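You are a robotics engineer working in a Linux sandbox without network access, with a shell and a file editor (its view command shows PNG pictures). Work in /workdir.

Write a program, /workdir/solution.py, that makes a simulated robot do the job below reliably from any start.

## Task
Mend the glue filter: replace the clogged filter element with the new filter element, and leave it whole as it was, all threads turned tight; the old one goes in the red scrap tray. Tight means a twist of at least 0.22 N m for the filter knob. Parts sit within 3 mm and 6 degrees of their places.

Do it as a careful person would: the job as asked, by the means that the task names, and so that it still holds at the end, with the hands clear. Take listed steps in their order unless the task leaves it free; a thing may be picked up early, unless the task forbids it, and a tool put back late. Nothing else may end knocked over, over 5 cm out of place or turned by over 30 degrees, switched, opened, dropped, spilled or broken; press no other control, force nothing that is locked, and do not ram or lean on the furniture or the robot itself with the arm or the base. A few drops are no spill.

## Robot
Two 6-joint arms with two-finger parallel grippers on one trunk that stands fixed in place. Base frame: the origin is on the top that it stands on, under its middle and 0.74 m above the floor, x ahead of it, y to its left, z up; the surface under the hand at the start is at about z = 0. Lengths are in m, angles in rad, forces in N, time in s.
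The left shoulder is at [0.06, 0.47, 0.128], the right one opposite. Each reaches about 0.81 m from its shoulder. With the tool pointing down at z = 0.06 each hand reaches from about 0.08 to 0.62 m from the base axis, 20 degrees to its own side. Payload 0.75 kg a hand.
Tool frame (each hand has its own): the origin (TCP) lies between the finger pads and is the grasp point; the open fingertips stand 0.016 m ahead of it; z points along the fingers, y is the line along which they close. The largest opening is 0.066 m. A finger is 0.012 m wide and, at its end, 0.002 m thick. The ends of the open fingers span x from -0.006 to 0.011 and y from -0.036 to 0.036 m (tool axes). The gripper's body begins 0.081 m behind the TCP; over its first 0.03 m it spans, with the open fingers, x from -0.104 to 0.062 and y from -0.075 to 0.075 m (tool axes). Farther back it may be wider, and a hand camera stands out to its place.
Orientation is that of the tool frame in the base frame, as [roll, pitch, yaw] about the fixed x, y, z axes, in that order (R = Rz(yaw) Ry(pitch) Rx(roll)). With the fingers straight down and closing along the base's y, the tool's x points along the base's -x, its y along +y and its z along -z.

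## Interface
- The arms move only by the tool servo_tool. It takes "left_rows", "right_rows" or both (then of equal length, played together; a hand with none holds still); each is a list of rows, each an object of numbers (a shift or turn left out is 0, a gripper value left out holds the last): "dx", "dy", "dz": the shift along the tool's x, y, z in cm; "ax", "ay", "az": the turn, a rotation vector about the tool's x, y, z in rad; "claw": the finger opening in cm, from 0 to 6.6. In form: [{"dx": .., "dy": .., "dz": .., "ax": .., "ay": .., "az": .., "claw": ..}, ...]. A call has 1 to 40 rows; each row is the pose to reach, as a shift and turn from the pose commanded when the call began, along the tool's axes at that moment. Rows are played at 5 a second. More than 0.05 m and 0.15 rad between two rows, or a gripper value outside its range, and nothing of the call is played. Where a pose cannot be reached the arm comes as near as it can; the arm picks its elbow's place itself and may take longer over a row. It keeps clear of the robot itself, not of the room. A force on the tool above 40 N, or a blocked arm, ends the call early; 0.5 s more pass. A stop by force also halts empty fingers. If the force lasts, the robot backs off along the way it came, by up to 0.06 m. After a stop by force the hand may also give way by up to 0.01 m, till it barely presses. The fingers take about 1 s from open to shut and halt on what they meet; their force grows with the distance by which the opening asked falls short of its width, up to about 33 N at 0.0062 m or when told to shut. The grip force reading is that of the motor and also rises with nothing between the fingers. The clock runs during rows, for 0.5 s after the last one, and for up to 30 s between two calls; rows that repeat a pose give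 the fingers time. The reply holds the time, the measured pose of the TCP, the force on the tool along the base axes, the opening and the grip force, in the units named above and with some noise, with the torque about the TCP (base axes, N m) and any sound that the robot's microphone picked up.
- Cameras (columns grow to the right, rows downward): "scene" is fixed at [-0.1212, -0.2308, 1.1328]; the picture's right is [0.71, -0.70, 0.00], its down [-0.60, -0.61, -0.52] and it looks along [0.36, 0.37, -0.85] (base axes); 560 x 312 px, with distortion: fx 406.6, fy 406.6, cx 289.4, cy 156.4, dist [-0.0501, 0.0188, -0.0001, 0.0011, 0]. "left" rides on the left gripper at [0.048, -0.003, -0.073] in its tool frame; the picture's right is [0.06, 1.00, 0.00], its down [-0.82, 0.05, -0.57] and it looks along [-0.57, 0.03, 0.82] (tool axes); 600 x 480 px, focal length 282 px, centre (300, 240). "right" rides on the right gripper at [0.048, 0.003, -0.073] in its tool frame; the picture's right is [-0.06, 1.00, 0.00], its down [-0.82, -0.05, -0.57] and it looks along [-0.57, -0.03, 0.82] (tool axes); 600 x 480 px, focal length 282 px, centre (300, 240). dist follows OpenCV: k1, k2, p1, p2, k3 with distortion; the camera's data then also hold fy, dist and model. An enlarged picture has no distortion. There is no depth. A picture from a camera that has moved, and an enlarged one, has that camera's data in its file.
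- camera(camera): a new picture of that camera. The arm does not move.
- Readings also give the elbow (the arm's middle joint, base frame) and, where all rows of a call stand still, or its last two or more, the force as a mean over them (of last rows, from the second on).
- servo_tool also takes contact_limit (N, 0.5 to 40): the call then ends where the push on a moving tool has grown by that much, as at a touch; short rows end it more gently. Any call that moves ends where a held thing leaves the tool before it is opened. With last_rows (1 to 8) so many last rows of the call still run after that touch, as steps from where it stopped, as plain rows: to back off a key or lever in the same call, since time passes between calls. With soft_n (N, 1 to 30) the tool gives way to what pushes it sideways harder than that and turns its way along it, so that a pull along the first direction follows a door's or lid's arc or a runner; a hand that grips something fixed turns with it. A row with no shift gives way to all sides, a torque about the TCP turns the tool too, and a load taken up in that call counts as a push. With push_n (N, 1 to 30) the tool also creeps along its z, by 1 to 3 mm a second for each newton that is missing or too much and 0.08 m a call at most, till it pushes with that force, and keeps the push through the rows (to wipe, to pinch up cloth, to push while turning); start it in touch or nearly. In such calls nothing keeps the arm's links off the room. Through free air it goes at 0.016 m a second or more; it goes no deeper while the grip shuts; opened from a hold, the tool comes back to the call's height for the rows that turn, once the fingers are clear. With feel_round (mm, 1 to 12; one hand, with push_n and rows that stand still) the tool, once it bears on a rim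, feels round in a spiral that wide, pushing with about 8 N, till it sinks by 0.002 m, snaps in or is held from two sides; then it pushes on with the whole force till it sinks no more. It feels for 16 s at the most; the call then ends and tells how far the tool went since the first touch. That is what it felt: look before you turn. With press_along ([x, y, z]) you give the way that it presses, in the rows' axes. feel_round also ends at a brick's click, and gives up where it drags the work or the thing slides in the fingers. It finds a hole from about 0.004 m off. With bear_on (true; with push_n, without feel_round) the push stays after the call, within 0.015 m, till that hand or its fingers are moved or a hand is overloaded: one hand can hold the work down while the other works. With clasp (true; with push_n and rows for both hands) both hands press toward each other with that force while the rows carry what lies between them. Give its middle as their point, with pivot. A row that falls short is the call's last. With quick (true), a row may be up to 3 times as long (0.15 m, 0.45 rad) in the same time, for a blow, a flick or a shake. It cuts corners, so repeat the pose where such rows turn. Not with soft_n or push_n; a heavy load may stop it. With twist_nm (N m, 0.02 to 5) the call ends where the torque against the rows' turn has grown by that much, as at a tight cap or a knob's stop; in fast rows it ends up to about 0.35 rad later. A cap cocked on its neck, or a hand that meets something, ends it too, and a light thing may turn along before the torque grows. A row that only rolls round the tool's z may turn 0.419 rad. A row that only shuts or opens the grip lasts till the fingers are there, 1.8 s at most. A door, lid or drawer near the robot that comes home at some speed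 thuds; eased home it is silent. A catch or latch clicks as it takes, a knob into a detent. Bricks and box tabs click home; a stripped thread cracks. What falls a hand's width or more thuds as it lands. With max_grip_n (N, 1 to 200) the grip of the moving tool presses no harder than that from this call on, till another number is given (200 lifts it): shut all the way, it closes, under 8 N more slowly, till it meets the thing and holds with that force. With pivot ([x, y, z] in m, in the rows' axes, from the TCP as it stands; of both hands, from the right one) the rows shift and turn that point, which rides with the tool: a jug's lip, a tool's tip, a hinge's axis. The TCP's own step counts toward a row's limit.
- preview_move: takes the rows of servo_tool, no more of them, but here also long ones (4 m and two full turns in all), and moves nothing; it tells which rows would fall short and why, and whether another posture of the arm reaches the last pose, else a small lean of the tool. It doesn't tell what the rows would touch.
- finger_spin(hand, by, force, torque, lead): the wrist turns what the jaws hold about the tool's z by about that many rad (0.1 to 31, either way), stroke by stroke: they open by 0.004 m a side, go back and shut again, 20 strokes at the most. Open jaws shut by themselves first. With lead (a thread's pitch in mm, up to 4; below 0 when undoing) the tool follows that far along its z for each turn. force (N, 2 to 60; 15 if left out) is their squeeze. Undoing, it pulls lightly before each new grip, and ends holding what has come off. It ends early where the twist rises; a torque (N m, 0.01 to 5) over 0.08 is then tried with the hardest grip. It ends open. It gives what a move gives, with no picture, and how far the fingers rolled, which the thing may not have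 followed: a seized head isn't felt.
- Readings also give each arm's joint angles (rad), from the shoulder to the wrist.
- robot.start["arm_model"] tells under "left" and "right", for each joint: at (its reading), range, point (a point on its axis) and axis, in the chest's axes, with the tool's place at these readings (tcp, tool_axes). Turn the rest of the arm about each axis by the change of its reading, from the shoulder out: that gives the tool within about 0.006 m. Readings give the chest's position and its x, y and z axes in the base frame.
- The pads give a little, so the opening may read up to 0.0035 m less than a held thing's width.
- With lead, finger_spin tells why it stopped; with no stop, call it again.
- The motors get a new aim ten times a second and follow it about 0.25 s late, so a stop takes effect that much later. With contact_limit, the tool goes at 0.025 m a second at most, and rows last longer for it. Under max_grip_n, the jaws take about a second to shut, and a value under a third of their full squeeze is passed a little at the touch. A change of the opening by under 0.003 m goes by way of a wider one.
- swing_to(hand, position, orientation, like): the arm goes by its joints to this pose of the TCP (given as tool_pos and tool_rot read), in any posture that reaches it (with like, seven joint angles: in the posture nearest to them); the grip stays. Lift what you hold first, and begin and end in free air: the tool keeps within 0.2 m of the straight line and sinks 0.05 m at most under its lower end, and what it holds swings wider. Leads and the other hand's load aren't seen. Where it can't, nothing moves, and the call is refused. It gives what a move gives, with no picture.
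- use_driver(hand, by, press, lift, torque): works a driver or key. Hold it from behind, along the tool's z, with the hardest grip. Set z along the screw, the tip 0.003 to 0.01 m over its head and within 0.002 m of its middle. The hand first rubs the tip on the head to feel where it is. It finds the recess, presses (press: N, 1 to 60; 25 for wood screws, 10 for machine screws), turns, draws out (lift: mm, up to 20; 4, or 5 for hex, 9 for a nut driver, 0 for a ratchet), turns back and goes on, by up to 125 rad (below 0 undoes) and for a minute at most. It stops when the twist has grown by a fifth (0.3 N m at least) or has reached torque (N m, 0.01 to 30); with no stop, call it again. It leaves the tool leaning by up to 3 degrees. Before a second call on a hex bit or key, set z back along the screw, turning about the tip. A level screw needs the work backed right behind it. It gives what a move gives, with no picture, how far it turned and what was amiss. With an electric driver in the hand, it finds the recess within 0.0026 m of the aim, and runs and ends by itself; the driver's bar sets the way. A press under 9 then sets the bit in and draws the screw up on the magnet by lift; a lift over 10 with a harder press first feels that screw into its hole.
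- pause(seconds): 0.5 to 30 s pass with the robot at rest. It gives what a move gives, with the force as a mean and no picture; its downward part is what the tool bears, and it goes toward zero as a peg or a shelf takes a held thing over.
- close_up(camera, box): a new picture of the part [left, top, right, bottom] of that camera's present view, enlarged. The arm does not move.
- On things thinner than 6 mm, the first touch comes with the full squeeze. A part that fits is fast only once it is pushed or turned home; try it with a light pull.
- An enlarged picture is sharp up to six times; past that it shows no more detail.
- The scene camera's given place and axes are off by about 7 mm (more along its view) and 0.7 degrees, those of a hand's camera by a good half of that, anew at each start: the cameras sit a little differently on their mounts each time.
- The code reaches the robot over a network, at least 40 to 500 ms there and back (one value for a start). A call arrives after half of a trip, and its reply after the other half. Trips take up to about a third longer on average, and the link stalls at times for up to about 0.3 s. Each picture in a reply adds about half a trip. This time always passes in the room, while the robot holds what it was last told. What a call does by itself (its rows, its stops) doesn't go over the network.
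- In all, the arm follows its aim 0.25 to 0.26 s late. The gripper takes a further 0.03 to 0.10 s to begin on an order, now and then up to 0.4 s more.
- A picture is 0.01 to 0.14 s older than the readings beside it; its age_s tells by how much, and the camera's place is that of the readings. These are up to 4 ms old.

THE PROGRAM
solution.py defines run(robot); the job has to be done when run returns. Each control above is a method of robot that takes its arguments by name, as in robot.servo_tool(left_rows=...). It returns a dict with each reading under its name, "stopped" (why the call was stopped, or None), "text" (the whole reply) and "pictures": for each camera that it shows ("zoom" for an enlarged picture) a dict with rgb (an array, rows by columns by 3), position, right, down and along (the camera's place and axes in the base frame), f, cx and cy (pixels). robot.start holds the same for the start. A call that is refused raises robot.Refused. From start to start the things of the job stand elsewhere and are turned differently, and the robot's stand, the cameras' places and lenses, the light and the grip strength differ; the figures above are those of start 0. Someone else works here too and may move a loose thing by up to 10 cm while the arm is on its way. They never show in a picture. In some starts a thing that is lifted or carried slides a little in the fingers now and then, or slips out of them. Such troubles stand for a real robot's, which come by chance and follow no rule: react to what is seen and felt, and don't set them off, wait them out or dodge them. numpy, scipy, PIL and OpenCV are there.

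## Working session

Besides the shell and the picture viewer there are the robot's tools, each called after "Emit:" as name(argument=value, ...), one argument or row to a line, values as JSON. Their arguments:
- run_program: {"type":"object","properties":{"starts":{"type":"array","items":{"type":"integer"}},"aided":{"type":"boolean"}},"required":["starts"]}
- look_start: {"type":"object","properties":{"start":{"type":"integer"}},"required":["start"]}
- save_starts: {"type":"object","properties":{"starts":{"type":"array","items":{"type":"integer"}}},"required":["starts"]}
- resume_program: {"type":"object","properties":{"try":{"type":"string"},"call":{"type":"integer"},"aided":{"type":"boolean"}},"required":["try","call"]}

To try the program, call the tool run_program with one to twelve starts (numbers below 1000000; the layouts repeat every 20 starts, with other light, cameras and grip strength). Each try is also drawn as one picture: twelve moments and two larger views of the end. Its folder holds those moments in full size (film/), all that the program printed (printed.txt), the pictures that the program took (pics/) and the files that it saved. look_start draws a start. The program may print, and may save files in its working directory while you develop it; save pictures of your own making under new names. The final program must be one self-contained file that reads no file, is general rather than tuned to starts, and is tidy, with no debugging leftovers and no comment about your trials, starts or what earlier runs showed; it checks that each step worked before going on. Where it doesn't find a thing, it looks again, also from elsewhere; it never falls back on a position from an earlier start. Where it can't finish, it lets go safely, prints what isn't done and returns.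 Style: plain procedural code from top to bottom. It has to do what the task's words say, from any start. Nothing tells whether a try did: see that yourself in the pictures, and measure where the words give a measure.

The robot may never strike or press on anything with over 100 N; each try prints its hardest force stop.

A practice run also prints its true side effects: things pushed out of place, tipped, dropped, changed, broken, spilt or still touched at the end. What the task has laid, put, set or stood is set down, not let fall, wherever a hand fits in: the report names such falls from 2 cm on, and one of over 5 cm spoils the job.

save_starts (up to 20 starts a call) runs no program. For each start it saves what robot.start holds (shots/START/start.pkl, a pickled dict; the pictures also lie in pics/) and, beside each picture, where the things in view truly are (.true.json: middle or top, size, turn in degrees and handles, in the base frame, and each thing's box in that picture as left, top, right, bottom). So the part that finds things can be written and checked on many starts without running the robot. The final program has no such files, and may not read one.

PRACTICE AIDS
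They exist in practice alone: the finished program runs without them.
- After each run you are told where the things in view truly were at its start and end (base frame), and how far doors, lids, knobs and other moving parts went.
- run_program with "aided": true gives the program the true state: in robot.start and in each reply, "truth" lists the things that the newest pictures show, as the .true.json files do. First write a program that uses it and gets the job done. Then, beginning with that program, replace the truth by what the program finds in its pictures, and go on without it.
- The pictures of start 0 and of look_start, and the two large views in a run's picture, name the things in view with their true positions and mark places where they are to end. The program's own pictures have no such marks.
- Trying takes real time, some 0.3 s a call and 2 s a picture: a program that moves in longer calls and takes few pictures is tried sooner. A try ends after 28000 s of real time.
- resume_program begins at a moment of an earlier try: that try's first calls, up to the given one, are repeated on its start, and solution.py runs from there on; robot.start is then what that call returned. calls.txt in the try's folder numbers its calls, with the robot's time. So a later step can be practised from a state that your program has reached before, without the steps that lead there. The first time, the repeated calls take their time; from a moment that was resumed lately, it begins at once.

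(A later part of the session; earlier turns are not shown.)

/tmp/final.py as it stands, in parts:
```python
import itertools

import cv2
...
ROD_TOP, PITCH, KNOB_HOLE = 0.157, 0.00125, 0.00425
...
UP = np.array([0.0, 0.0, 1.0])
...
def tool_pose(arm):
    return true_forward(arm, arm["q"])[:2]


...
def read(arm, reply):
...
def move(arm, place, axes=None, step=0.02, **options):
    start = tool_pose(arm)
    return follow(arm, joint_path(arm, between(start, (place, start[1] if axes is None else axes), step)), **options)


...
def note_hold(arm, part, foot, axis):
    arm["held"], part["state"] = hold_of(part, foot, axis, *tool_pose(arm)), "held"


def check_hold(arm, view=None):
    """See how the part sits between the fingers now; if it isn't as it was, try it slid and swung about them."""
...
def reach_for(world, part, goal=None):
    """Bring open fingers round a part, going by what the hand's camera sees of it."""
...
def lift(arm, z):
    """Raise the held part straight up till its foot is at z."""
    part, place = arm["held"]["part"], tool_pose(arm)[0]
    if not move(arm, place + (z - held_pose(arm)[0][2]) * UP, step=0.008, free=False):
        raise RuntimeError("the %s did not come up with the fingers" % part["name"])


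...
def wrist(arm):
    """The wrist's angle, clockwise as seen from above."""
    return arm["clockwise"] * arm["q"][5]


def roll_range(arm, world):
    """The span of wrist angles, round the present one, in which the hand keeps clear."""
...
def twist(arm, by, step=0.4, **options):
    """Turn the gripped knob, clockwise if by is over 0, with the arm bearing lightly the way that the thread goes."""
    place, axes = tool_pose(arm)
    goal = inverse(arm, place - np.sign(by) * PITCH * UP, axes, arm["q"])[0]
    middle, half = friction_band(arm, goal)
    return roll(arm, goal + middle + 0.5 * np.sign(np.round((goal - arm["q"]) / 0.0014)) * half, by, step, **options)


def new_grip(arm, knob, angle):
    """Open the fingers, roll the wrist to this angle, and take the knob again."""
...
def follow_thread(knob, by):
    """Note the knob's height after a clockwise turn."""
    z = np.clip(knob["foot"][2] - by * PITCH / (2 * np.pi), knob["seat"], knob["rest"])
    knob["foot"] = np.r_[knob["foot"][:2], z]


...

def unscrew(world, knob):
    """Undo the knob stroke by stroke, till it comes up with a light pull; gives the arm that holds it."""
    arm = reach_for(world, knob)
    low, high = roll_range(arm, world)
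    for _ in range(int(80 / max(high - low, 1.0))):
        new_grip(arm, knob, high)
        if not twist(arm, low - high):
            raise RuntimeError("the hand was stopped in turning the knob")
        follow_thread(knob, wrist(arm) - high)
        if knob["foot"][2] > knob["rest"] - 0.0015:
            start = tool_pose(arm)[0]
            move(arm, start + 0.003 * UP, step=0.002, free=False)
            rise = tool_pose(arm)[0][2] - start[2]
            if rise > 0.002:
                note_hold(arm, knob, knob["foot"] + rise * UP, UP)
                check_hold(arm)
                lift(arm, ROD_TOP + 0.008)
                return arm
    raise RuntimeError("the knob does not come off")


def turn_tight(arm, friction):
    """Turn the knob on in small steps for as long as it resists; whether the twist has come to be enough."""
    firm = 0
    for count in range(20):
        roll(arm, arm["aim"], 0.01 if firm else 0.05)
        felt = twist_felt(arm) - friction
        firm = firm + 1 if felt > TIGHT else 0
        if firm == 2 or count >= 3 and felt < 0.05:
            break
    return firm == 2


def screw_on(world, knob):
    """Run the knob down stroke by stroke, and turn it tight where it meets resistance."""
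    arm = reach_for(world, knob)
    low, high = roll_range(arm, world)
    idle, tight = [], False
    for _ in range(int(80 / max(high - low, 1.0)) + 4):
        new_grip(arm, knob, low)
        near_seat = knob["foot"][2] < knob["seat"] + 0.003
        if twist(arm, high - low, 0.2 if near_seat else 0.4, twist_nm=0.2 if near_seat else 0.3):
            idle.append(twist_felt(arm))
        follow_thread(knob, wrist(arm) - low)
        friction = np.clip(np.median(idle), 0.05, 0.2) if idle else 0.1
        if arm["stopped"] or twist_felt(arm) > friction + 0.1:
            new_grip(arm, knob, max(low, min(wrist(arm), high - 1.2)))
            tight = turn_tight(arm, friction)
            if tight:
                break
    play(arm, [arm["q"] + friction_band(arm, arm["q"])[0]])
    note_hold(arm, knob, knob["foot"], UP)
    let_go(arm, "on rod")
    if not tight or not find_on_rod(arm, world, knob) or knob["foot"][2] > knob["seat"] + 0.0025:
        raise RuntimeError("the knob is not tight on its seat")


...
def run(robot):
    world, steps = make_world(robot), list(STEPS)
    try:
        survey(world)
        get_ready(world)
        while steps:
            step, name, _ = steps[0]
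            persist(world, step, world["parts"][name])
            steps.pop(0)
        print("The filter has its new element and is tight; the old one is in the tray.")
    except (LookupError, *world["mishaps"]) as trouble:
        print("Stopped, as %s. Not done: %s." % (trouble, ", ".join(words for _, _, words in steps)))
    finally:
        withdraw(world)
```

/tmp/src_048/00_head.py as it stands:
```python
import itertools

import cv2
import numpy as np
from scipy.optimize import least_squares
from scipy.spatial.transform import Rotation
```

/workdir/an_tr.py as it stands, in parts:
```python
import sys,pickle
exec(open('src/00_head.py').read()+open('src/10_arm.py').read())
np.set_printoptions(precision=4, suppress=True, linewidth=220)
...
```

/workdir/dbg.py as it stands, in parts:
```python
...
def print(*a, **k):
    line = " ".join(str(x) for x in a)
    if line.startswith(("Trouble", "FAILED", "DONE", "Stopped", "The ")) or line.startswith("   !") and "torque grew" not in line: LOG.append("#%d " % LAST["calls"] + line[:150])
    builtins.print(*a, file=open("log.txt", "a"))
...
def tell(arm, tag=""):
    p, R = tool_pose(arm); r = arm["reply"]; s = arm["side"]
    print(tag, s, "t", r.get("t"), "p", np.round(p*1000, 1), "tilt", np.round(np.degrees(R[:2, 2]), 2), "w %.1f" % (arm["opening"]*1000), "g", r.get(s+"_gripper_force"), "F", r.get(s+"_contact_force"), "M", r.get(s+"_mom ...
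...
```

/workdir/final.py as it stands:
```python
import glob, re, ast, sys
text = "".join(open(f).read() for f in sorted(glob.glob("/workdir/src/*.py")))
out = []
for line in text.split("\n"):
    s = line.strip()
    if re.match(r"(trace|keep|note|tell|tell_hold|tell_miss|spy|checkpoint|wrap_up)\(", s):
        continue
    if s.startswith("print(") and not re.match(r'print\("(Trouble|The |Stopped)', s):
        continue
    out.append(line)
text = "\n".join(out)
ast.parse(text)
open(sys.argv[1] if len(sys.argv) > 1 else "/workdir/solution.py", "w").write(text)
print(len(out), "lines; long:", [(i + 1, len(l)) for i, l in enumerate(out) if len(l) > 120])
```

```bash
cd /workdir && python3 - <<'E'
p='src/70_knob.py'; s=open(p).read()
old=s[s.index('def unscrew('):s.index('def turn_tight(')]
new='''def light_pull(arm):
    """How far the gripped knob comes up with a light pull. The joints may stick, so if it gives a little,
    it is pulled a little farther."""
    start = tool_pose(arm)[0]
    for pull in (0.003, 0.006):
        move(arm, start + pull * UP, step=0.002, free=False)
        rise = tool_pose(arm)[0][2] - start[2]
        tell(arm, "rise %.1f" % (rise * 1000))
        if not 0.0003 < rise <= 0.002:
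            break
    return rise


def unscrew(world, knob):
    """Undo the knob stroke by stroke, till it comes up with a light pull; gives the arm that holds it."""
    arm = reach_for(world, knob)
    low, high = roll_range(arm, world)
    print("range", low, high)
    for _ in range(int(80 / max(high - low, 1.0))):
        new_grip(arm, knob, high)
        if not twist(arm, low - high):
            raise RuntimeError("the hand was stopped in turning the knob")
        follow_thread(knob, wrist(arm) - high)
        tell(arm, "twisted")
        rise = light_pull(arm) if knob["foot"][2] > knob["rest"] - 0.0015 else 0.0
        if rise > 0.002:
            note_hold(arm, knob, knob["foot"] + rise * UP, UP)
            check_hold(arm)
            lift(arm, ROD_TOP + 0.008)
            return arm
    raise RuntimeError("the knob does not come off")


'''
open(p,'w').write(s.replace(old,new))
E
python3 final.py /tmp/final.py; python3 t_unused.py /tmp/final.py | head -3; ./build.sh; cp -r src /tmp/src_056
```

```text
1919 lines; long: []
unused top: ['run']
get_ready unused {'place'}
keys once: ['down', 'along', 'arm_model', 'at', 'point', 'tool_axes', '_tool_rot', '_tool_pos', '_gripper_width', 'dx', 'dy', 'dz', 'ax', 'ay', 'az', 'claw', '_rows', 'text', 'max_grip_n', 'cx', 'cy', 'fy', 'ij', 'left', '_moment', 'fell']
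```

Emit:
run_program(
  starts=[144,146,147,148,167,168,115,116,117,118,119,127],
  aided=true,
)

```text
start 144: the program ran to its end; ended at 976 s after 419 calls; force stops 0; side effects: none; picture: runs/056_start144/film.png
truly, at the start (base frame, m): new filter element middle [0.252, 0.031, 0.03], turned -153.0 degrees; filter housing middle [0.148, 0.02, 0.087], turned -90.0 degrees; filter knob middle [0.148, 0.02, 0.155], turned -90.0 degrees; red scrap tray top [0.248, 0.3, 0.004], turned -90.0 degrees; red scrap tray middle [0.248, 0.3, 0.018], turned -90.0 degrees; leaflet middle [0.412, -0.014, 0.133], turned -89.0 degrees
truly, at the end (base frame, m): filter housing middle [0.149, 0.019, 0.087], turned -90.0 degrees; filter knob middle [0.148, 0.02, 0.155], turned 138.0 degrees; clogged filter element middle [0.242, 0.29, 0.034], turned -51.0 degrees; red scrap tray middle [0.248, 0.3, 0.018], turned -90.0 degrees
#418 The filter has its new element and is tight; the old one is in the tray.

start 146: the program ran to its end; ended at 789 s after 397 calls; force stops 0; side effects: none; picture: runs/056_start146/film.png
truly, at the start (base frame, m): new filter element middle [0.198, -0.09, 0.03], turned -125.0 degrees; filter housing middle [0.148, 0.07, 0.087], turned -90.0 degrees; fibre washer middle [0.148, 0.07, 0.141], turned -90.0 degrees; filter knob middle [0.148, 0.07, 0.155], turned -90.0 degrees; red scrap tray top [0.248, 0.35, 0.004], turned -90.0 degrees; red scrap tray middle [0.248, 0.35, 0.018], turned -90.0 degrees
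truly, at the end (base frame, m): filter housing middle [0.147, 0.07, 0.087], turned -89.0 degrees; fibre washer middle [0.148, 0.07, 0.141], turned -67.0 degrees; filter knob middle [0.148, 0.07, 0.155], turned 165.0 degrees; clogged filter element middle [0.25, 0.347, 0.034], turned -46.0 degrees; red scrap tray middle [0.248, 0.35, 0.018], turned -90.0 degrees
#172    ! left 385.3 stopped in row 7 (left hand): the force on the tool changed by as much as was asked; the commanded pose now lies on the row's line, as
#396 The filter has its new element and is tight; the old one is in the tray.

start 147: the program ran to its end; ended at 846 s after 408 calls; force stops 0; side effects: none; picture: runs/056_start147/film.png
truly, at the start (base frame, m): new filter element middle [0.11, -0.205, 0.03], turned -155.0 degrees; filter housing middle [0.148, 0.02, 0.087], turned -90.0 degrees; filter knob middle [0.148, 0.02, 0.155], turned -90.0 degrees; red scrap tray top [0.248, 0.3, 0.004], turned -90.0 degrees; leaflet middle [0.458, 0.056, 0.133], turned -99.0 degrees; red scrap tray middle [0.248, 0.3, 0.018], turned -90.0 degrees
truly, at the end (base frame, m): filter housing middle [0.148, 0.019, 0.087], turned -91.0 degrees; filter knob middle [0.148, 0.02, 0.155], turned 171.0 degrees; clogged filter element middle [0.245, 0.298, 0.034], turned -54.0 degrees; red scrap tray top [0.248, 0.3, 0.004], turned -90.0 degrees; red scrap tray middle [0.248, 0.3, 0.018], turned -90.0 degrees
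#407 The filter has its new element and is tight; the old one is in the tray.

start 148: the program ran to its end; ended at 790 s after 400 calls; force stops 0; side effects: none; picture: runs/056_start148/film.png
truly, at the start (base frame, m): new filter element middle [0.239, -0.012, 0.03], turned -77.0 degrees; filter housing middle [0.148, 0.02, 0.087], turned -90.0 degrees; filter knob middle [0.148, 0.02, 0.155], turned -90.0 degrees; red scrap tray top [0.248, 0.3, 0.004], turned -90.0 degrees; red scrap tray middle [0.248, 0.3, 0.018], turned -90.0 degrees; leaflet middle [0.477, 0.133, 0.133], turned -98.0 degrees
truly, at the end (base frame, m): filter housing middle [0.148, 0.02, 0.087], turned -90.0 degrees; filter knob middle [0.148, 0.02, 0.155], turned 154.0 degrees; clogged filter element middle [0.244, 0.301, 0.034], turned -52.0 degrees; red scrap tray top [0.248, 0.3, 0.004], turned -90.0 degrees; red scrap tray middle [0.248, 0.3, 0.018], turned -90.0 degrees; leaflet middle [0.477, 0.133, 0.133], turned -98.0 degrees
#399 The filter has its new element and is tight; the old one is in the tray.

start 167: the program ran to its end; ended at 865 s after 416 calls; force stops 0; side effects: none; picture: runs/056_start167/film.png
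truly, at the start (base frame, m): new filter element middle [0.11, -0.205, 0.03], turned -155.0 degrees; filter housing middle [0.148, 0.02, 0.087], turned -90.0 degrees; filter knob middle [0.148, 0.02, 0.155], turned -90.0 degrees; red scrap tray top [0.248, 0.3, 0.004], turned -90.0 degrees; leaflet middle [0.458, 0.056, 0.133], turned -99.0 degrees; red scrap tray middle [0.248, 0.3, 0.018], turned -90.0 degrees
truly, at the end (base frame, m): filter housing middle [0.148, 0.019, 0.087], turned -90.0 degrees; fibre washer middle [0.148, 0.021, 0.141], turned -95.0 degrees; filter knob middle [0.148, 0.02, 0.155], turned 161.0 degrees; clogged filter element middle [0.249, 0.296, 0.034], turned -54.0 degrees; red scrap tray top [0.248, 0.3, 0.004], turned -90.0 degrees; red scrap tray middle [0.248, 0.3, 0.018], turned -90.0 degrees
#415 The filter has its new element and is tight; the old one is in the tray.

start 168: the program ran to its end; ended at 887 s after 394 calls; force stops 0; side effects: none; picture: runs/056_start168/film.png
truly, at the start (base frame, m): new filter element middle [0.239, -0.012, 0.03], turned -77.0 degrees; filter housing middle [0.148, 0.02, 0.087], turned -90.0 degrees; fibre washer middle [0.148, 0.02, 0.141], turned -90.0 degrees; filter knob middle [0.148, 0.02, 0.155], turned -90.0 degrees; red scrap tray top [0.248, 0.3, 0.004], turned -90.0 degrees; red scrap tray middle [0.248, 0.3, 0.018], turned -90.0 degrees; leaflet middle [0.477, 0.133, 0.133], turned -98.0 degrees
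truly, at the end (base frame, m): filter housing middle [0.148, 0.021, 0.087], turned -89.0 degrees; fibre washer middle [0.148, 0.021, 0.141], turned -92.0 degrees; filter knob middle [0.148, 0.02, 0.155], turned 172.0 degrees; clogged filter element middle [0.25, 0.3, 0.034], turned -60.0 degrees; red scrap tray top [0.248, 0.3, 0.004], turned -90.0 degrees; red scrap tray middle [0.248, 0.3, 0.018], turned -90.0 degrees; leaflet middle [0.477, 0.133, 0.133], turned -98.0 degrees
#393 The filter has its new element and is tight; the old one is in the tray.

start 115: the program ran to its end; ended at 962 s after 431 calls; force stops 0; side effects: none; picture: runs/056_start115/film.png
truly, at the start (base frame, m): new filter element middle [0.292, -0.32, 0.03], turned -49.0 degrees; filter housing middle [0.148, 0.02, 0.087], turned -90.0 degrees; fibre washer middle [0.148, 0.02, 0.141], turned -90.0 degrees; filter knob middle [0.148, 0.02, 0.155], turned -90.0 degrees; red scrap tray top [0.248, 0.3, 0.004], turned -90.0 degrees; leaflet middle [0.48, 0.144, 0.133], turned -105.0 degrees; red scrap tray middle [0.248, 0.3, 0.018], turned -90.0 degrees
truly, at the end (base frame, m): filter housing middle [0.148, 0.021, 0.087], turned -90.0 degrees; fibre washer middle [0.148, 0.02, 0.141], turned -92.0 degrees; filter knob middle [0.148, 0.02, 0.155], turned 155.0 degrees; clogged filter element middle [0.248, 0.298, 0.034], turned -54.0 degrees; red scrap tray middle [0.248, 0.3, 0.018], turned -90.0 degrees; leaflet middle [0.48, 0.144, 0.133], turned -105.0 degrees
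#430 The filter has its new element and is tight; the old one is in the tray.

start 116: the program ran to its end; ended at 1088 s after 492 calls; force stops 0; side effects: none; picture: runs/056_start116/film.png
truly, at the start (base frame, m): new filter element middle [0.129, -0.149, 0.03], turned -164.0 degrees; filter housing middle [0.148, 0.02, 0.087], turned -90.0 degrees; filter knob middle [0.148, 0.02, 0.155], turned -90.0 degrees; red scrap tray top [0.248, 0.3, 0.004], turned -90.0 degrees; red scrap tray middle [0.248, 0.3, 0.018], turned -90.0 degrees; leaflet middle [0.433, -0.033, 0.133], turned -92.0 degrees
truly, at the end (base frame, m): filter housing middle [0.147, 0.02, 0.087], turned -45.0 degrees; filter knob middle [0.148, 0.02, 0.155], turned 177.0 degrees; clogged filter element middle [0.245, 0.297, 0.034], turned -53.0 degrees; red scrap tray top [0.248, 0.3, 0.004], turned -90.0 degrees; red scrap tray middle [0.248, 0.3, 0.018], turned -90.0 degrees
#188    ! left 460.2 stopped in row 6 (left hand): the force on the tool changed by as much as was asked; the commanded pose now lies on the row's line, as
#292 Trouble: the housing has shifted in the fingers
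#491 The filter has its new element and is tight; the old one is in the tray.

start 117: the program ran to its end; ended at 807 s after 405 calls; force stops 0; side effects: none; picture: runs/056_start117/film.png
truly, at the start (base frame, m): new filter element middle [0.09, -0.184, 0.03], turned -88.0 degrees; filter housing middle [0.148, -0.03, 0.087], turned -90.0 degrees; filter knob middle [0.148, -0.03, 0.155], turned -90.0 degrees; red scrap tray top [0.248, 0.25, 0.004], turned -90.0 degrees; leaflet middle [0.393, -0.114, 0.133], turned -99.0 degrees; red scrap tray middle [0.248, 0.25, 0.018], turned -90.0 degrees
truly, at the end (base frame, m): filter housing middle [0.148, -0.03, 0.087], turned -90.0 degrees; filter knob middle [0.148, -0.03, 0.155], turned 158.0 degrees; clogged filter element middle [0.248, 0.248, 0.034], turned -58.0 degrees; red scrap tray top [0.248, 0.25, 0.004], turned -90.0 degrees; red scrap tray middle [0.248, 0.25, 0.018], turned -90.0 degrees; leaflet middle [0.393, -0.114, 0.133], turned -99.0 degrees
#404 The filter has its new element and is tight; the old one is in the tray.

start 118: the program ran to its end; ended at 838 s after 426 calls; force stops 0; side effects: none; picture: runs/056_start118/film.png
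truly, at the start (base frame, m): new filter element middle [0.168, -0.152, 0.03], turned -47.0 degrees; filter housing middle [0.148, 0.02, 0.087], turned -90.0 degrees; filter knob middle [0.148, 0.02, 0.155], turned -90.0 degrees; red scrap tray top [0.248, 0.3, 0.004], turned -90.0 degrees; red scrap tray middle [0.248, 0.3, 0.018], turned -90.0 degrees; leaflet middle [0.44, 0.04, 0.133], turned -87.0 degrees
truly, at the end (base frame, m): filter housing middle [0.148, 0.019, 0.087], turned -90.0 degrees; filter knob middle [0.148, 0.02, 0.155], turned 136.0 degrees; clogged filter element middle [0.24, 0.302, 0.034], turned -53.0 degrees; red scrap tray top [0.248, 0.3, 0.004], turned -90.0 degrees; red scrap tray middle [0.248, 0.3, 0.018], turned -90.0 degrees
#425 The filter has its new element and is tight; the old one is in the tray.

start 119: the program ran to its end; ended at 925 s after 427 calls; force stops 0; side effects: none; picture: runs/056_start119/film.png
truly, at the start (base frame, m): new filter element middle [0.287, 0.016, 0.03], turned 85.0 degrees; filter housing middle [0.148, 0.02, 0.087], turned -90.0 degrees; filter knob middle [0.148, 0.02, 0.155], turned -90.0 degrees; red scrap tray top [0.248, 0.3, 0.004], turned -90.0 degrees; red scrap tray middle [0.248, 0.3, 0.018], turned -90.0 degrees; leaflet middle [0.501, 0.083, 0.133], turned -88.0 degrees
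truly, at the end (base frame, m): filter housing middle [0.148, 0.019, 0.087], turned -90.0 degrees; filter knob middle [0.148, 0.02, 0.155], turned 161.0 degrees; clogged filter element middle [0.243, 0.3, 0.034], turned -53.0 degrees; red scrap tray top [0.248, 0.3, 0.004], turned -90.0 degrees; red scrap tray middle [0.248, 0.3, 0.018], turned -90.0 degrees
#426 The filter has its new element and is tight; the old one is in the tray.

start 127: the program ran to its end; ended at 831 s after 410 calls; force stops 0; side effects: none; picture: runs/056_start127/film.png
truly, at the start (base frame, m): new filter element middle [0.11, -0.205, 0.03], turned -155.0 degrees; filter housing middle [0.148, 0.02, 0.087], turned -90.0 degrees; fibre washer middle [0.148, 0.02, 0.141], turned -90.0 degrees; filter knob middle [0.148, 0.02, 0.155], turned -90.0 degrees; red scrap tray top [0.248, 0.3, 0.004], turned -90.0 degrees; red scrap tray middle [0.248, 0.3, 0.018], turned -90.0 degrees; leaflet middle [0.458, 0.057, 0.133], turned -99.0 degrees
truly, at the end (base frame, m): filter housing middle [0.149, 0.02, 0.087], turned -90.0 degrees; fibre washer middle [0.148, 0.02, 0.141], turned -90.0 degrees; filter knob middle [0.148, 0.02, 0.155], turned 179.0 degrees; clogged filter element middle [0.245, 0.3, 0.034], turned -55.0 degrees; red scrap tray top [0.248, 0.3, 0.004], turned -90.0 degrees; red scrap tray middle [0.248, 0.3, 0.018], turned -90.0 degrees
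#180    ! left 404.0 stopped in row 9 (left hand): the force on the tool changed by as much as was asked; the commanded pose now lies on the row's line, as
#409 The filter has its new element and is tight; the old one is in the tray.
```

```bash
cd /workdir && grep -v "guess\|stock" runs/056_start116/log.txt | grep -B24 -A3 "has shifted" | cut -c1-190; for r in runs/05[56]_*; do grep "^screwed" $r/log.txt | sed 's/.*M \[[^,]*,[^,]*, \([^]]*\)\].*/\1/' | tr '\n' ' '; echo -n "| "; grep "^tighten" $r/log.txt | sed 's/.*M \[[^,]*,[^,]*, \([^]]*\)\].*/\1/' | tr '\n' ' '; echo; done | head -14; grep -l -i "crack" runs/05*/log.txt
```

```text
  see #286 housing held foot [275.1 140.8   0.8] moved [0.4 1.1 0.8] tilt [0.3 0.1] share 0.64 TRUE [0.275, 0.144, 0.052] foot [0.0, 0.104] tilt 0
  hold [ 4.2  0.2 51.9] [0.1 0.1]
lifted left t 675.6 p [273.8 136.8  64. ] tilt [-0.37  0.26] w 52.6 g 32.5 F [2.5, -3.0, -1.6] M [0.12, 0.07, -0.02] 
  see #289 housing held foot [140.2  28.5 189.7] moved [-4.5 11.6 -6.7] tilt [ 5.2 -4.5] share 0.15 TRUE [0.144, 0.038, 0.195] foot [0.136, 0.254] tilt 19
  see #290 housing held foot [157.1 -51.6 185.4] moved [  6.1 -34.7 -32.8] tilt [-8.9 49.2] share 0.54 TRUE [0.144, 0.038, 0.195] foot [0.136, 0.254] tilt 19
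  see #290 housing held foot [156.3 -49.2 181.3] moved [  5.7 -34.7 -32.1] tilt [-8.4 47.6] share 0.57 TRUE [0.144, 0.038, 0.195] foot [0.136, 0.254] tilt 19
  see #290 housing held foot [154.2 -32.4 161.2] moved [  4.2 -21.  -47.8] tilt [-7.1 36.9] share 0.32 TRUE [0.144, 0.038, 0.195] foot [0.136, 0.254] tilt 19
  see #290 housing held foot [152.4 -30.6 160.9] moved [  3.1 -22.9 -44.3] tilt [-6.  36.3] share 0.24 TRUE [0.144, 0.038, 0.195] foot [0.136, 0.254] tilt 19
  see #290 housing held foot [154.  -17.  157.1] moved [  5.5 -13.6 -44.8] tilt [-7.5 30.5] share 0.22 TRUE [0.144, 0.038, 0.195] foot [0.136, 0.254] tilt 19
  see #290 housing held foot [146.9  -8.1 160.4] moved [ -0.7  -9.5 -39.1] tilt [-3.8 28.4] share 0.36 TRUE [0.144, 0.038, 0.195] foot [0.136, 0.254] tilt 19
  see #290 housing held foot [144.6  14.  156.5] moved [ -2.1   7.6 -41.2] tilt [-2.5 16.2] share 0.34 TRUE [0.144, 0.038, 0.195] foot [0.136, 0.254] tilt 19
  see #290 housing held foot [140.5  26.4 153. ] moved [ -5.2  14.8 -43.6] tilt [0.5 7.4] share 0.33 TRUE [0.144, 0.038, 0.195] foot [0.136, 0.254] tilt 19
  see #290 housing held foot [135.9  39.  151.7] moved [ -8.8  22.1 -44.7] tilt [ 4.3 -2.4] share 0.33 TRUE [0.144, 0.038, 0.195] foot [0.136, 0.254] tilt 19
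  see #290 housing held foot [140.5  52.2 147. ] moved [ -3.2  30.  -50. ] tilt [  1.8 -18.3] share 0.83 TRUE [0.144, 0.038, 0.195] foot [0.136, 0.254] tilt 19
  see #290 housing held foot [140.7  52.1 145.6] moved [ -2.1  24.8 -52.8] tilt [  1.8 -18.5] share 0.55 TRUE [0.144, 0.038, 0.195] foot [0.136, 0.254] tilt 19
  see #290 housing held foot [140.7  52.4 147.2] moved [ -1.2  20.2 -53.4] tilt [  1.6 -18.5] share 0.64 TRUE [0.144, 0.038, 0.195] foot [0.136, 0.254] tilt 19
  see #290 housing held foot [140.7  52.3 146.9] moved [ -0.3  15.6 -56.5] tilt [  1.7 -18.6] share 0.78 TRUE [0.144, 0.038, 0.195] foot [0.136, 0.254] tilt 19
  see #290 housing held foot [133.4  68.5 161. ] moved [ -6.8  27.8 -46. ] tilt [  7.1 -29.4] share 0.23 TRUE [0.144, 0.038, 0.195] foot [0.136, 0.254] tilt 19
  see #290 housing held foot [140.4  53.  147.8] moved [  0.8   8.9 -63.3] tilt [  1.9 -18.8] share 0.77 TRUE [0.144, 0.038, 0.195] foot [0.136, 0.254] tilt 19
  see #290 housing held foot [131.7  92.2 191.8] moved [ -7.3  45.2 -23.9] tilt [  8.7 -54.7] share 0.25 TRUE [0.144, 0.038, 0.195] foot [0.136, 0.254] tilt 19
  see #290 housing held foot [131.6  90.4 190.7] moved [ -7.   41.3 -29.9] tilt [ 10.3 -54.9] share 0.45 TRUE [0.144, 0.038, 0.195] foot [0.136, 0.254] tilt 19
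  hold [ 39.8   2.6 101.2] [-18.4  -1.5]
  see #292 housing held foot [142.7  37.6 168.9] moved [-5.  19.1  2. ] tilt [  3.2 -12.5] share 0.71 TRUE [0.147, 0.029, 0.219] foot [0.161, 0.277] tilt 13
  hold [57.8  1.2 93.1] [-29.9  -0.7]
Trouble: the housing has shifted in the fingers
  see #296 housing held foot [304.2 126.9 120.3] moved [ 0.1  0.2 -0.4] tilt [-0.   0.1] share 0.73 TRUE [0.304, 0.131, 0.171] foot [0.12, 0.223] tilt 0
  hold [58.1  1.4 93.4] [-30.   -0.7]
  bare 1558 1581 0
0.03 0.04 0.04 0.04 0.03 0.02 0.07 0.06 0.04 0.05 0.25 | 0.31 0.32 0.37 0.46 0.43 
0.04 0.04 0.02 0.03 0.04 0.04 0.02 0.06 0.06 0.03 0.11 -0.01 | 0.53 0.59 
0.05 0.06 0.05 0.08 0.06 0.06 0.43 | 0.16 0.3 0.38 0.46 0.44 
0.08 0.01 0.04 -0.01 0.03 0.05 -0.04 -0.03 0.09 | 0.05 0.03 0.0 0.07 0.03 0.04 0.05 0.06 0.03 0.02 0.06 0.03 0.44 0.4 
0.02 0.07 -0.03 0.03 0.03 0.04 -0.03 0.1 0.04 | 0.05 0.09 0.03 0.07 0.05 0.04 0.07 0.06 0.49 0.48 
0.06 0.03 0.0 0.04 0.01 0.06 0.04 | 0.47 0.51 
0.06 0.05 0.06 0.03 0.05 0.03 0.0 | 0.29 0.4 0.42 
0.05 -0.05 0.03 0.03 0.06 0.05 0.04 -0.05 | 0.04 0.02 0.04 0.02 0.52 0.48 
0.07 0.06 0.04 0.1 0.04 0.05 -0.03 | 0.19 0.36 0.41 0.36 0.47 0.47 
0.03 0.03 0.05 0.04 0.07 0.02 -0.01 | 0.35 0.4 0.4 
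0.06 0.02 0.05 0.07 0.03 0.03 -0.05 0.04 0.05 -0.02 | 0.04 0.08 0.06 0.04 0.04 0.05 0.02 0.02 0.07 0.07 0.04 0.07 0.52 0.5 
0.03 0.04 0.03 0.06 0.09 0.04 0.06 | 0.26 0.33 0.36 0.42 0.4 
0.07 0.05 0.03 0.02 0.05 0.02 -0.07 -0.03 0.08 | 0.04 0.06 0.03 0.03 0.02 0.04 0.06 0.07 0.48 0.43 
0.08 0.05 0.01 0.04 0.06 -0.02 0.06 0.0 | 0.05 0.03 0.07 0.03 0.37 0.37 0.51 0.47 
```

```bash
cd /workdir && python3 - <<'E'
def sub(p,a,b,n=1):
    s=open(p).read(); assert s.count(a)==n,(p,a,s.count(a)); open(p,'w').write(s.replace(a,b))
p='src/70_knob.py'
sub(p,'''for as long as it resists; whether the twist has come to be enough."""''','''for as long as it resists; gives the twist if it has come to be enough."""''')
sub(p,'''    return firm == 2
''','''    return felt if firm == 2 else 0.0
''')
sub(p,'''    idle, tight = [], False
''','''    idle, knob["twist"] = [], 0.0
''')
sub(p,'''            tight = turn_tight(arm, friction)
            if tight:
''','''            knob["twist"] = turn_tight(arm, friction)
            if knob["twist"]:
''')
sub(p,'''    if not tight or not find_on_rod''','''    if not knob["twist"] or not find_on_rod''')
sub('src/80_job.py','''        print("The filter has its new element and is tight; the old one is in the tray.")
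''','''        twist_reached = world["parts"]["knob"]["twist"]
        print("The filter has its new element and is tight at %.2f N m; the old one is in the tray." % twist_reached)
''')
sub('src/00_head.py','import itertools\n','''"""Replace the element of the glue filter.

The filter is a stack of round parts on a threaded rod. Each arm is first calibrated on it. Then the stack is taken
apart, the old element is set in the tray, and the stack is built up again round the new one. The hands' cameras
check every grip and every placing; after a mishap the part is looked for and the step is done again.
"""
import itertools
''')
E
python3 final.py && python3 t_unused.py solution.py | head -2 && cp solution.py /tmp/final_057.py && cp -r src /tmp/src_057 && sed -n '/^def light_pull/,$p' solution.py; grep -n -i "truth\|open(\|pickle\|debug\|start [0-9]\|trial" solution.py
```

```text
1926 lines; long: []
unused top: ['run']
get_ready unused {'place'}
def light_pull(arm):
    """How far the gripped knob comes up with a light pull. The joints may stick, so if it gives a little,
    it is pulled a little farther."""
    start = tool_pose(arm)[0]
    for pull in (0.003, 0.006):
        move(arm, start + pull * UP, step=0.002, free=False)
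        rise = tool_pose(arm)[0][2] - start[2]
        if not 0.0003 < rise <= 0.002:
            break
    return rise


def unscrew(world, knob):
    """Undo the knob stroke by stroke, till it comes up with a light pull; gives the arm that holds it."""
    arm = reach_for(world, knob)
    low, high = roll_range(arm, world)
    for _ in range(int(80 / max(high - low, 1.0))):
        new_grip(arm, knob, high)
        if not twist(arm, low - high):
            raise RuntimeError("the hand was stopped in turning the knob")
        follow_thread(knob, wrist(arm) - high)
        rise = light_pull(arm) if knob["foot"][2] > knob["rest"] - 0.0015 else 0.0
        if rise > 0.002:
            note_hold(arm, knob, knob["foot"] + rise * UP, UP)
            check_hold(arm)
            lift(arm, ROD_TOP + 0.008)
            return arm
    raise RuntimeError("the knob does not come off")


def turn_tight(arm, friction):
    """Turn the knob on in small steps for as long as it resists; gives the twist if it has come to be enough."""
    firm = 0
    for count in range(20):
        roll(arm, arm["aim"], 0.01 if firm else 0.05)
        felt = twist_felt(arm) - friction
        firm = firm + 1 if felt > TIGHT else 0
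        if firm == 2 or count >= 3 and felt < 0.05:
            break
    return felt if firm == 2 else 0.0


def screw_on(world, knob):
    """Run the knob down stroke by stroke, and turn it tight where it meets resistance."""
    arm = reach_for(world, knob)
    low, high = roll_range(arm, world)
    idle, knob["twist"] = [], 0.0
    for _ in range(int(80 / max(high - low, 1.0)) + 4):
        new_grip(arm, knob, low)
        near_seat = knob["foot"][2] < knob["seat"] + 0.003
        if twist(arm, high - low, 0.2 if near_seat else 0.4, twist_nm=0.2 if near_seat else 0.3):
            idle.append(twist_felt(arm))
        follow_thread(knob, wrist(arm) - low)
        friction = np.clip(np.median(idle), 0.05, 0.2) if idle else 0.1
        if arm["stopped"] or twist_felt(arm) > friction + 0.1:
            new_grip(arm, knob, max(low, min(wrist(arm), high - 1.2)))
            knob["twist"] = turn_tight(arm, friction)
            if knob["twist"]:
                break
    play(arm, [arm["q"] + friction_band(arm, arm["q"])[0]])
    note_hold(arm, knob, knob["foot"], UP)
    let_go(arm, "on rod")
    if not knob["twist"] or not find_on_rod(arm, world, knob) or knob["foot"][2] > knob["seat"] + 0.0025:
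        raise RuntimeError("the knob is not tight on its seat")


# ---------------------------------------------------------------- the job

def recover(world, part):
    """After a mishap, raise the hands and find out where the part has got to. If it is still held, it may sit
    askew in a way that the camera can't tell, so it is stood on the table to be taken anew."""
    part["failed"] += part["trying"]
    for arm in world["arms"]:
        if arm["held"] is None and arm["opening"] < gape(part) - 0.003:
            jaws(arm, gape(part))
        rise_clear(arm, world)
    if part["state"] == "held":
        put_aside(take(world, part), world)
    else:
        find(world, part)


def fetch(world, part, goal):
    """Take a part for a goal; one that can't get there as it is held is first stood on the table and taken anew."""
    for _ in range(5):
        arm = take(world, part, goal)
        if can_put(arm, goal):
            return arm
        put_aside(arm, world)
    raise RuntimeError("the %s does not stand up" % part["name"])


def take_off(world, part):
    if part["name"] == "knob" and part["state"] == "on rod":
        unscrew(world, part)
    for _ in range(5):
        if is_standing(part) and min(apart(part["foot"], world[place]) for place in ("site", "tray")) > 0.1:
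            return
        put_aside(take(world, part), world)
    raise RuntimeError("the %s does not stand up" % part["name"])


def move_away(world, part):
    put_aside(take(world, part), world)
    take_off(world, part)


def scrap(world, part):
    if part["state"] != "in tray":
        put_in_tray(fetch(world, part, world["tray"] + CRUISE * UP), world)
    if part["state"] != "in tray":
        raise RuntimeError("the %s has not stayed in the tray" % part["name"])


def put_on(world, part):
    if not is_seated(part):
        put_on_rod(fetch(world, part, over_rod(world, part)), world)


def tighten(world, knob):
    put_on(world, knob)
    screw_on(world, knob)


def check_scrap(world, part):
    """See that the old element is still in the tray. If it got there by slipping, set it down properly."""
    scrap(world, part)
    arm = find_tray(world)
    share, foot, axis = poses_near(arm, world, part, middle_of(part))[0]
    if share < 0.5:
        raise RuntimeError("the %s is not where it was put" % part["name"])
    note_pose(world, part, foot, axis)
    if part["fell"]:
        fetch(world, part, world["tray"] + CRUISE * UP)
    scrap(world, part)


STEPS = ([(take_off, name, "taking off the " + name) for name in STACK[:0:-1]] +
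         [(scrap, "old element", "putting the old element in the tray")] +
         [(put_on, name, "putting on the " + name) for name in ["new element"] + STACK[1:]] +
         [(tighten, "knob", "tightening the knob"), (check_scrap, "old element", "a last look into the tray")])


def persist(world, step, part):
    """Do one step of the job; after a mishap, find the part and try again."""
    for attempt in range(12):
        try:
            if attempt:
                recover(world, part)
            return step(world, part)
        except world["mishaps"] as trouble:
            print("Trouble:", trouble)
    raise RuntimeError("it went wrong too often with the " + part["name"])


def lay_down(arm, world):
    """Get rid of a held part: on a free place if there is one, or else on whatever is under it."""
    try:
        put_aside(arm, world)
    except (LookupError, *world["mishaps"]):
        if arm["held"] is not None:
            move(arm, tool_pose(arm)[0] - held_pose(arm)[0][2] * UP, step=0.005, free=False, contact_limit=8)
            let_go(arm, "on table")


def withdraw(world):
    """Leave both hands empty and out of the way."""
    for arm in world["arms"]:
        try:
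            if arm["held"] is not None:
                lay_down(arm, world)
            if not arm["resting"]:
                rise_clear(arm, world)
                rest(arm, world)
        except world["mishaps"] as trouble:
            print("The %s arm stays where it is: %s" % (arm["side"], trouble))


def run(robot):
    world, steps = make_world(robot), list(STEPS)
    try:
        survey(world)
        get_ready(world)
        while steps:
            step, name, _ = steps[0]
            persist(world, step, world["parts"][name])
            steps.pop(0)
        twist_reached = world["parts"]["knob"]["twist"]
        print("The filter has its new element and is tight at %.2f N m; the old one is in the tray." % twist_reached)
    except (LookupError, *world["mishaps"]) as trouble:
        print("Stopped, as %s. Not done: %s." % (trouble, ", ".join(words for _, _, words in steps)))
    finally:
        withdraw(world)
```

```bash
cd /workdir && ls && cmp solution.py /tmp/final_057.py && wc -l solution.py && sed -n 1,80p solution.py
```

```text
an_fr.py
an_tr.py
build.sh
cal0.pkl
cal0.py
cal1.py
calsets.pkl
dbg.py
dv.py
e1.py
e2.py
e3.py
e4.py
e5.py
e6.py
e7.py
e8.py
edge0.py
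exp_common.py
final.py
fing0.py
kin0.py
last.sh
lib.py
lib0.py
log.txt
mont.py
old_arm.py
pics
plot.py
res.sh
runs
shots
solution.py
src
start0
t_brown.py
t_cal.py
t_clean.py
t_dim.py
t_fit.py
t_foot.py
t_fp.py
t_gate.py
t_hold.py
t_knob.py
t_map.py
t_map2.py
t_model.py
t_model2.py
t_model3.py
t_moved.py
t_near.py
t_pic.py
t_pic2.py
t_pic3.py
t_plan.py
t_plan2.py
t_play.py
t_probe.py
t_reach.py
t_reg.py
t_room.py
t_scene.py
t_slips.py
t_stop.py
t_tail.py
t_tint.py
t_unused.py
t_white.py
t_x.py
t_zoom.py
th_left.pkl
th_right.pkl
v
1925 solution.py
"""Replace the element of the glue filter.

The filter is a stack of round parts on a threaded rod. Each arm is first calibrated on it. Then the stack is taken
apart, the old element is set in the tray, and the stack is built up again round the new one. The hands' cameras
check every grip and every placing; after a mishap the part is looked for and the step is done again.
"""
import itertools

import cv2
import numpy as np
from scipy.optimize import least_squares
from scipy.spatial.transform import Rotation


# ---------------------------------------------------------------- what the things are like

# shape: cylinders (radius, from, to, colour) above the part's foot. seat: height of its foot in the whole filter;
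# gates: heights of its foot at which it meets a narrow place on the way there. pinch: height of the fingertips above
# its foot when it stands, and width: their opening there; waist: where it is taken when it has fallen. squeeze in N.
ELEMENT = {"seat": 0.043, "gates": [0.157, 0.049], "pinch": 0.042, "width": 0.033, "waist": 0.042, "squeeze": 18,
           "reversible": True}
PARTS = {
    "knob": {"shape": [(0.0100, 0.0, 0.009, None), (0.0174, 0.009, 0.023, "dark")],
             "seat": 0.143, "gates": [0.157], "pinch": 0.012, "width": 0.035, "waist": 0.016, "squeeze": 30,
             "rest": 0.151, "boss": "brass", "rough": 0.0009},
    "washer": {"shape": [(0.0119, 0.0, 0.005, "red")],
               "seat": 0.139, "gates": [0.157], "pinch": 0.0008, "width": 0.024, "waist": 0.0025, "squeeze": 20,
               "reversible": True},
    "housing": {"shape": [(0.0269, 0.0, 0.095, "blue"), (0.0080, 0.095, 0.104, "blue")],
                "seat": 0.035, "gates": [0.157, 0.064, 0.043], "pinch": 0.038, "width": 0.054, "waist": 0.07,
                "squeeze": 30, "boss": "lit blue", "glossy": True},
    "disc": {"shape": [(0.0179, 0.0, 0.003, "dark"), (0.0099, 0.003, 0.014, "dark")],
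             "seat": 0.111, "gates": [0.157], "pinch": 0.006, "width": 0.020, "waist": 0.0015, "squeeze": 25},
    "gasket": {"shape": [(0.0169, 0.0, 0.008, "green")],
               "seat": 0.103, "gates": [0.157], "pinch": 0.0038, "width": 0.034, "waist": 0.004, "squeeze": 15,
               "reversible": True},
    "old element": dict(ELEMENT, shape=[(0.0169, 0.0, 0.004, "brown"), (0.0160, 0.004, 0.056, "brown"),
                                        (0.0169, 0.056, 0.060, "brown")]),
    "new element": dict(ELEMENT, shape=[(0.0169, 0.0, 0.004, "blue"), (0.0162, 0.004, 0.056, None),
                                        (0.0169, 0.056, 0.060, "blue")]),
}
STACK = ["old element", "gasket", "disc", "housing", "washer", "knob"]
ROD_TOP, PITCH, KNOB_HOLE = 0.157, 0.00125, 0.00425
# The filter's block and the plate under it: half length, half width, top.
BLOCK, PLATE = (0.035, 0.035, 0.035), (0.075, 0.045, 0.006)
# The room that its rod, block, ports and plate take, as upright cylinders (x, y, radius, top).
FILTER = ([(0.0, 0.0, 0.012, ROD_TOP), (0.0, 0.0, 0.05, 0.043), (-0.055, 0.0, 0.02, 0.032), (0.055, 0.0, 0.02, 0.032)] +
          [(x, y, 0.032, 0.007) for x in (-0.05, 0.05) for y in (-0.02, 0.02)])
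SCREWS = np.array([(x, y, 0.0065) for x in (-0.065, 0.065) for y in (-0.035, 0.035)])
TRAY_FLOOR, TRAY_RIM = 0.004, 0.035
FINGERTIP = np.array([0.0028, 0.0, 0.0158])
TIP_WIDTH, WIDEST = 0.012, 0.066
BEVEL = 0.0006
TIGHT = 0.32

# ---------------------------------------------------------------- arm model

JOINTS = [0, 1, 3, 4, 5, 6]
UP = np.array([0.0, 0.0, 1.0])
# Calibration: offsets of five joints, sag of three, shift and turn of the camera, shift and tilt of the base,
# sideways slack of the fingers, and the yaw of the filter's plate.
OFFSETS, SAG, SHIFT, TURN = slice(0, 5), slice(5, 8), slice(8, 11), slice(11, 14)
BASE, TILT, SLACK, YAW = slice(14, 17), slice(17, 19), slice(19, 21), 21
CAL_SPREAD = np.array([0.02] * 2 + [0.04] * 3 + [0.02] * 3 + [0.005] * 3 + [0.008] * 3 + [0.03, 0.03, 0.0015] +
                      [0.008] * 2 + [0.0006] * 2 + [1.0])
JOINT_SCATTER = np.array([0.001, 0.002, 0.002, 0.002, 0.0025, 0.002])
RUN_UP = np.array([0.003, 0.007, 0.010, 0.012, 0.013, 0.012])


def turn(vector):
    return cv2.Rodrigues(np.asarray(vector, float))[0]


def turn_of(matrix):
    return Rotation.from_matrix(matrix).as_rotvec()


def squared(matrix):
    u, _, vt = np.linalg.svd(np.array(matrix, float))
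    return u @ vt
```

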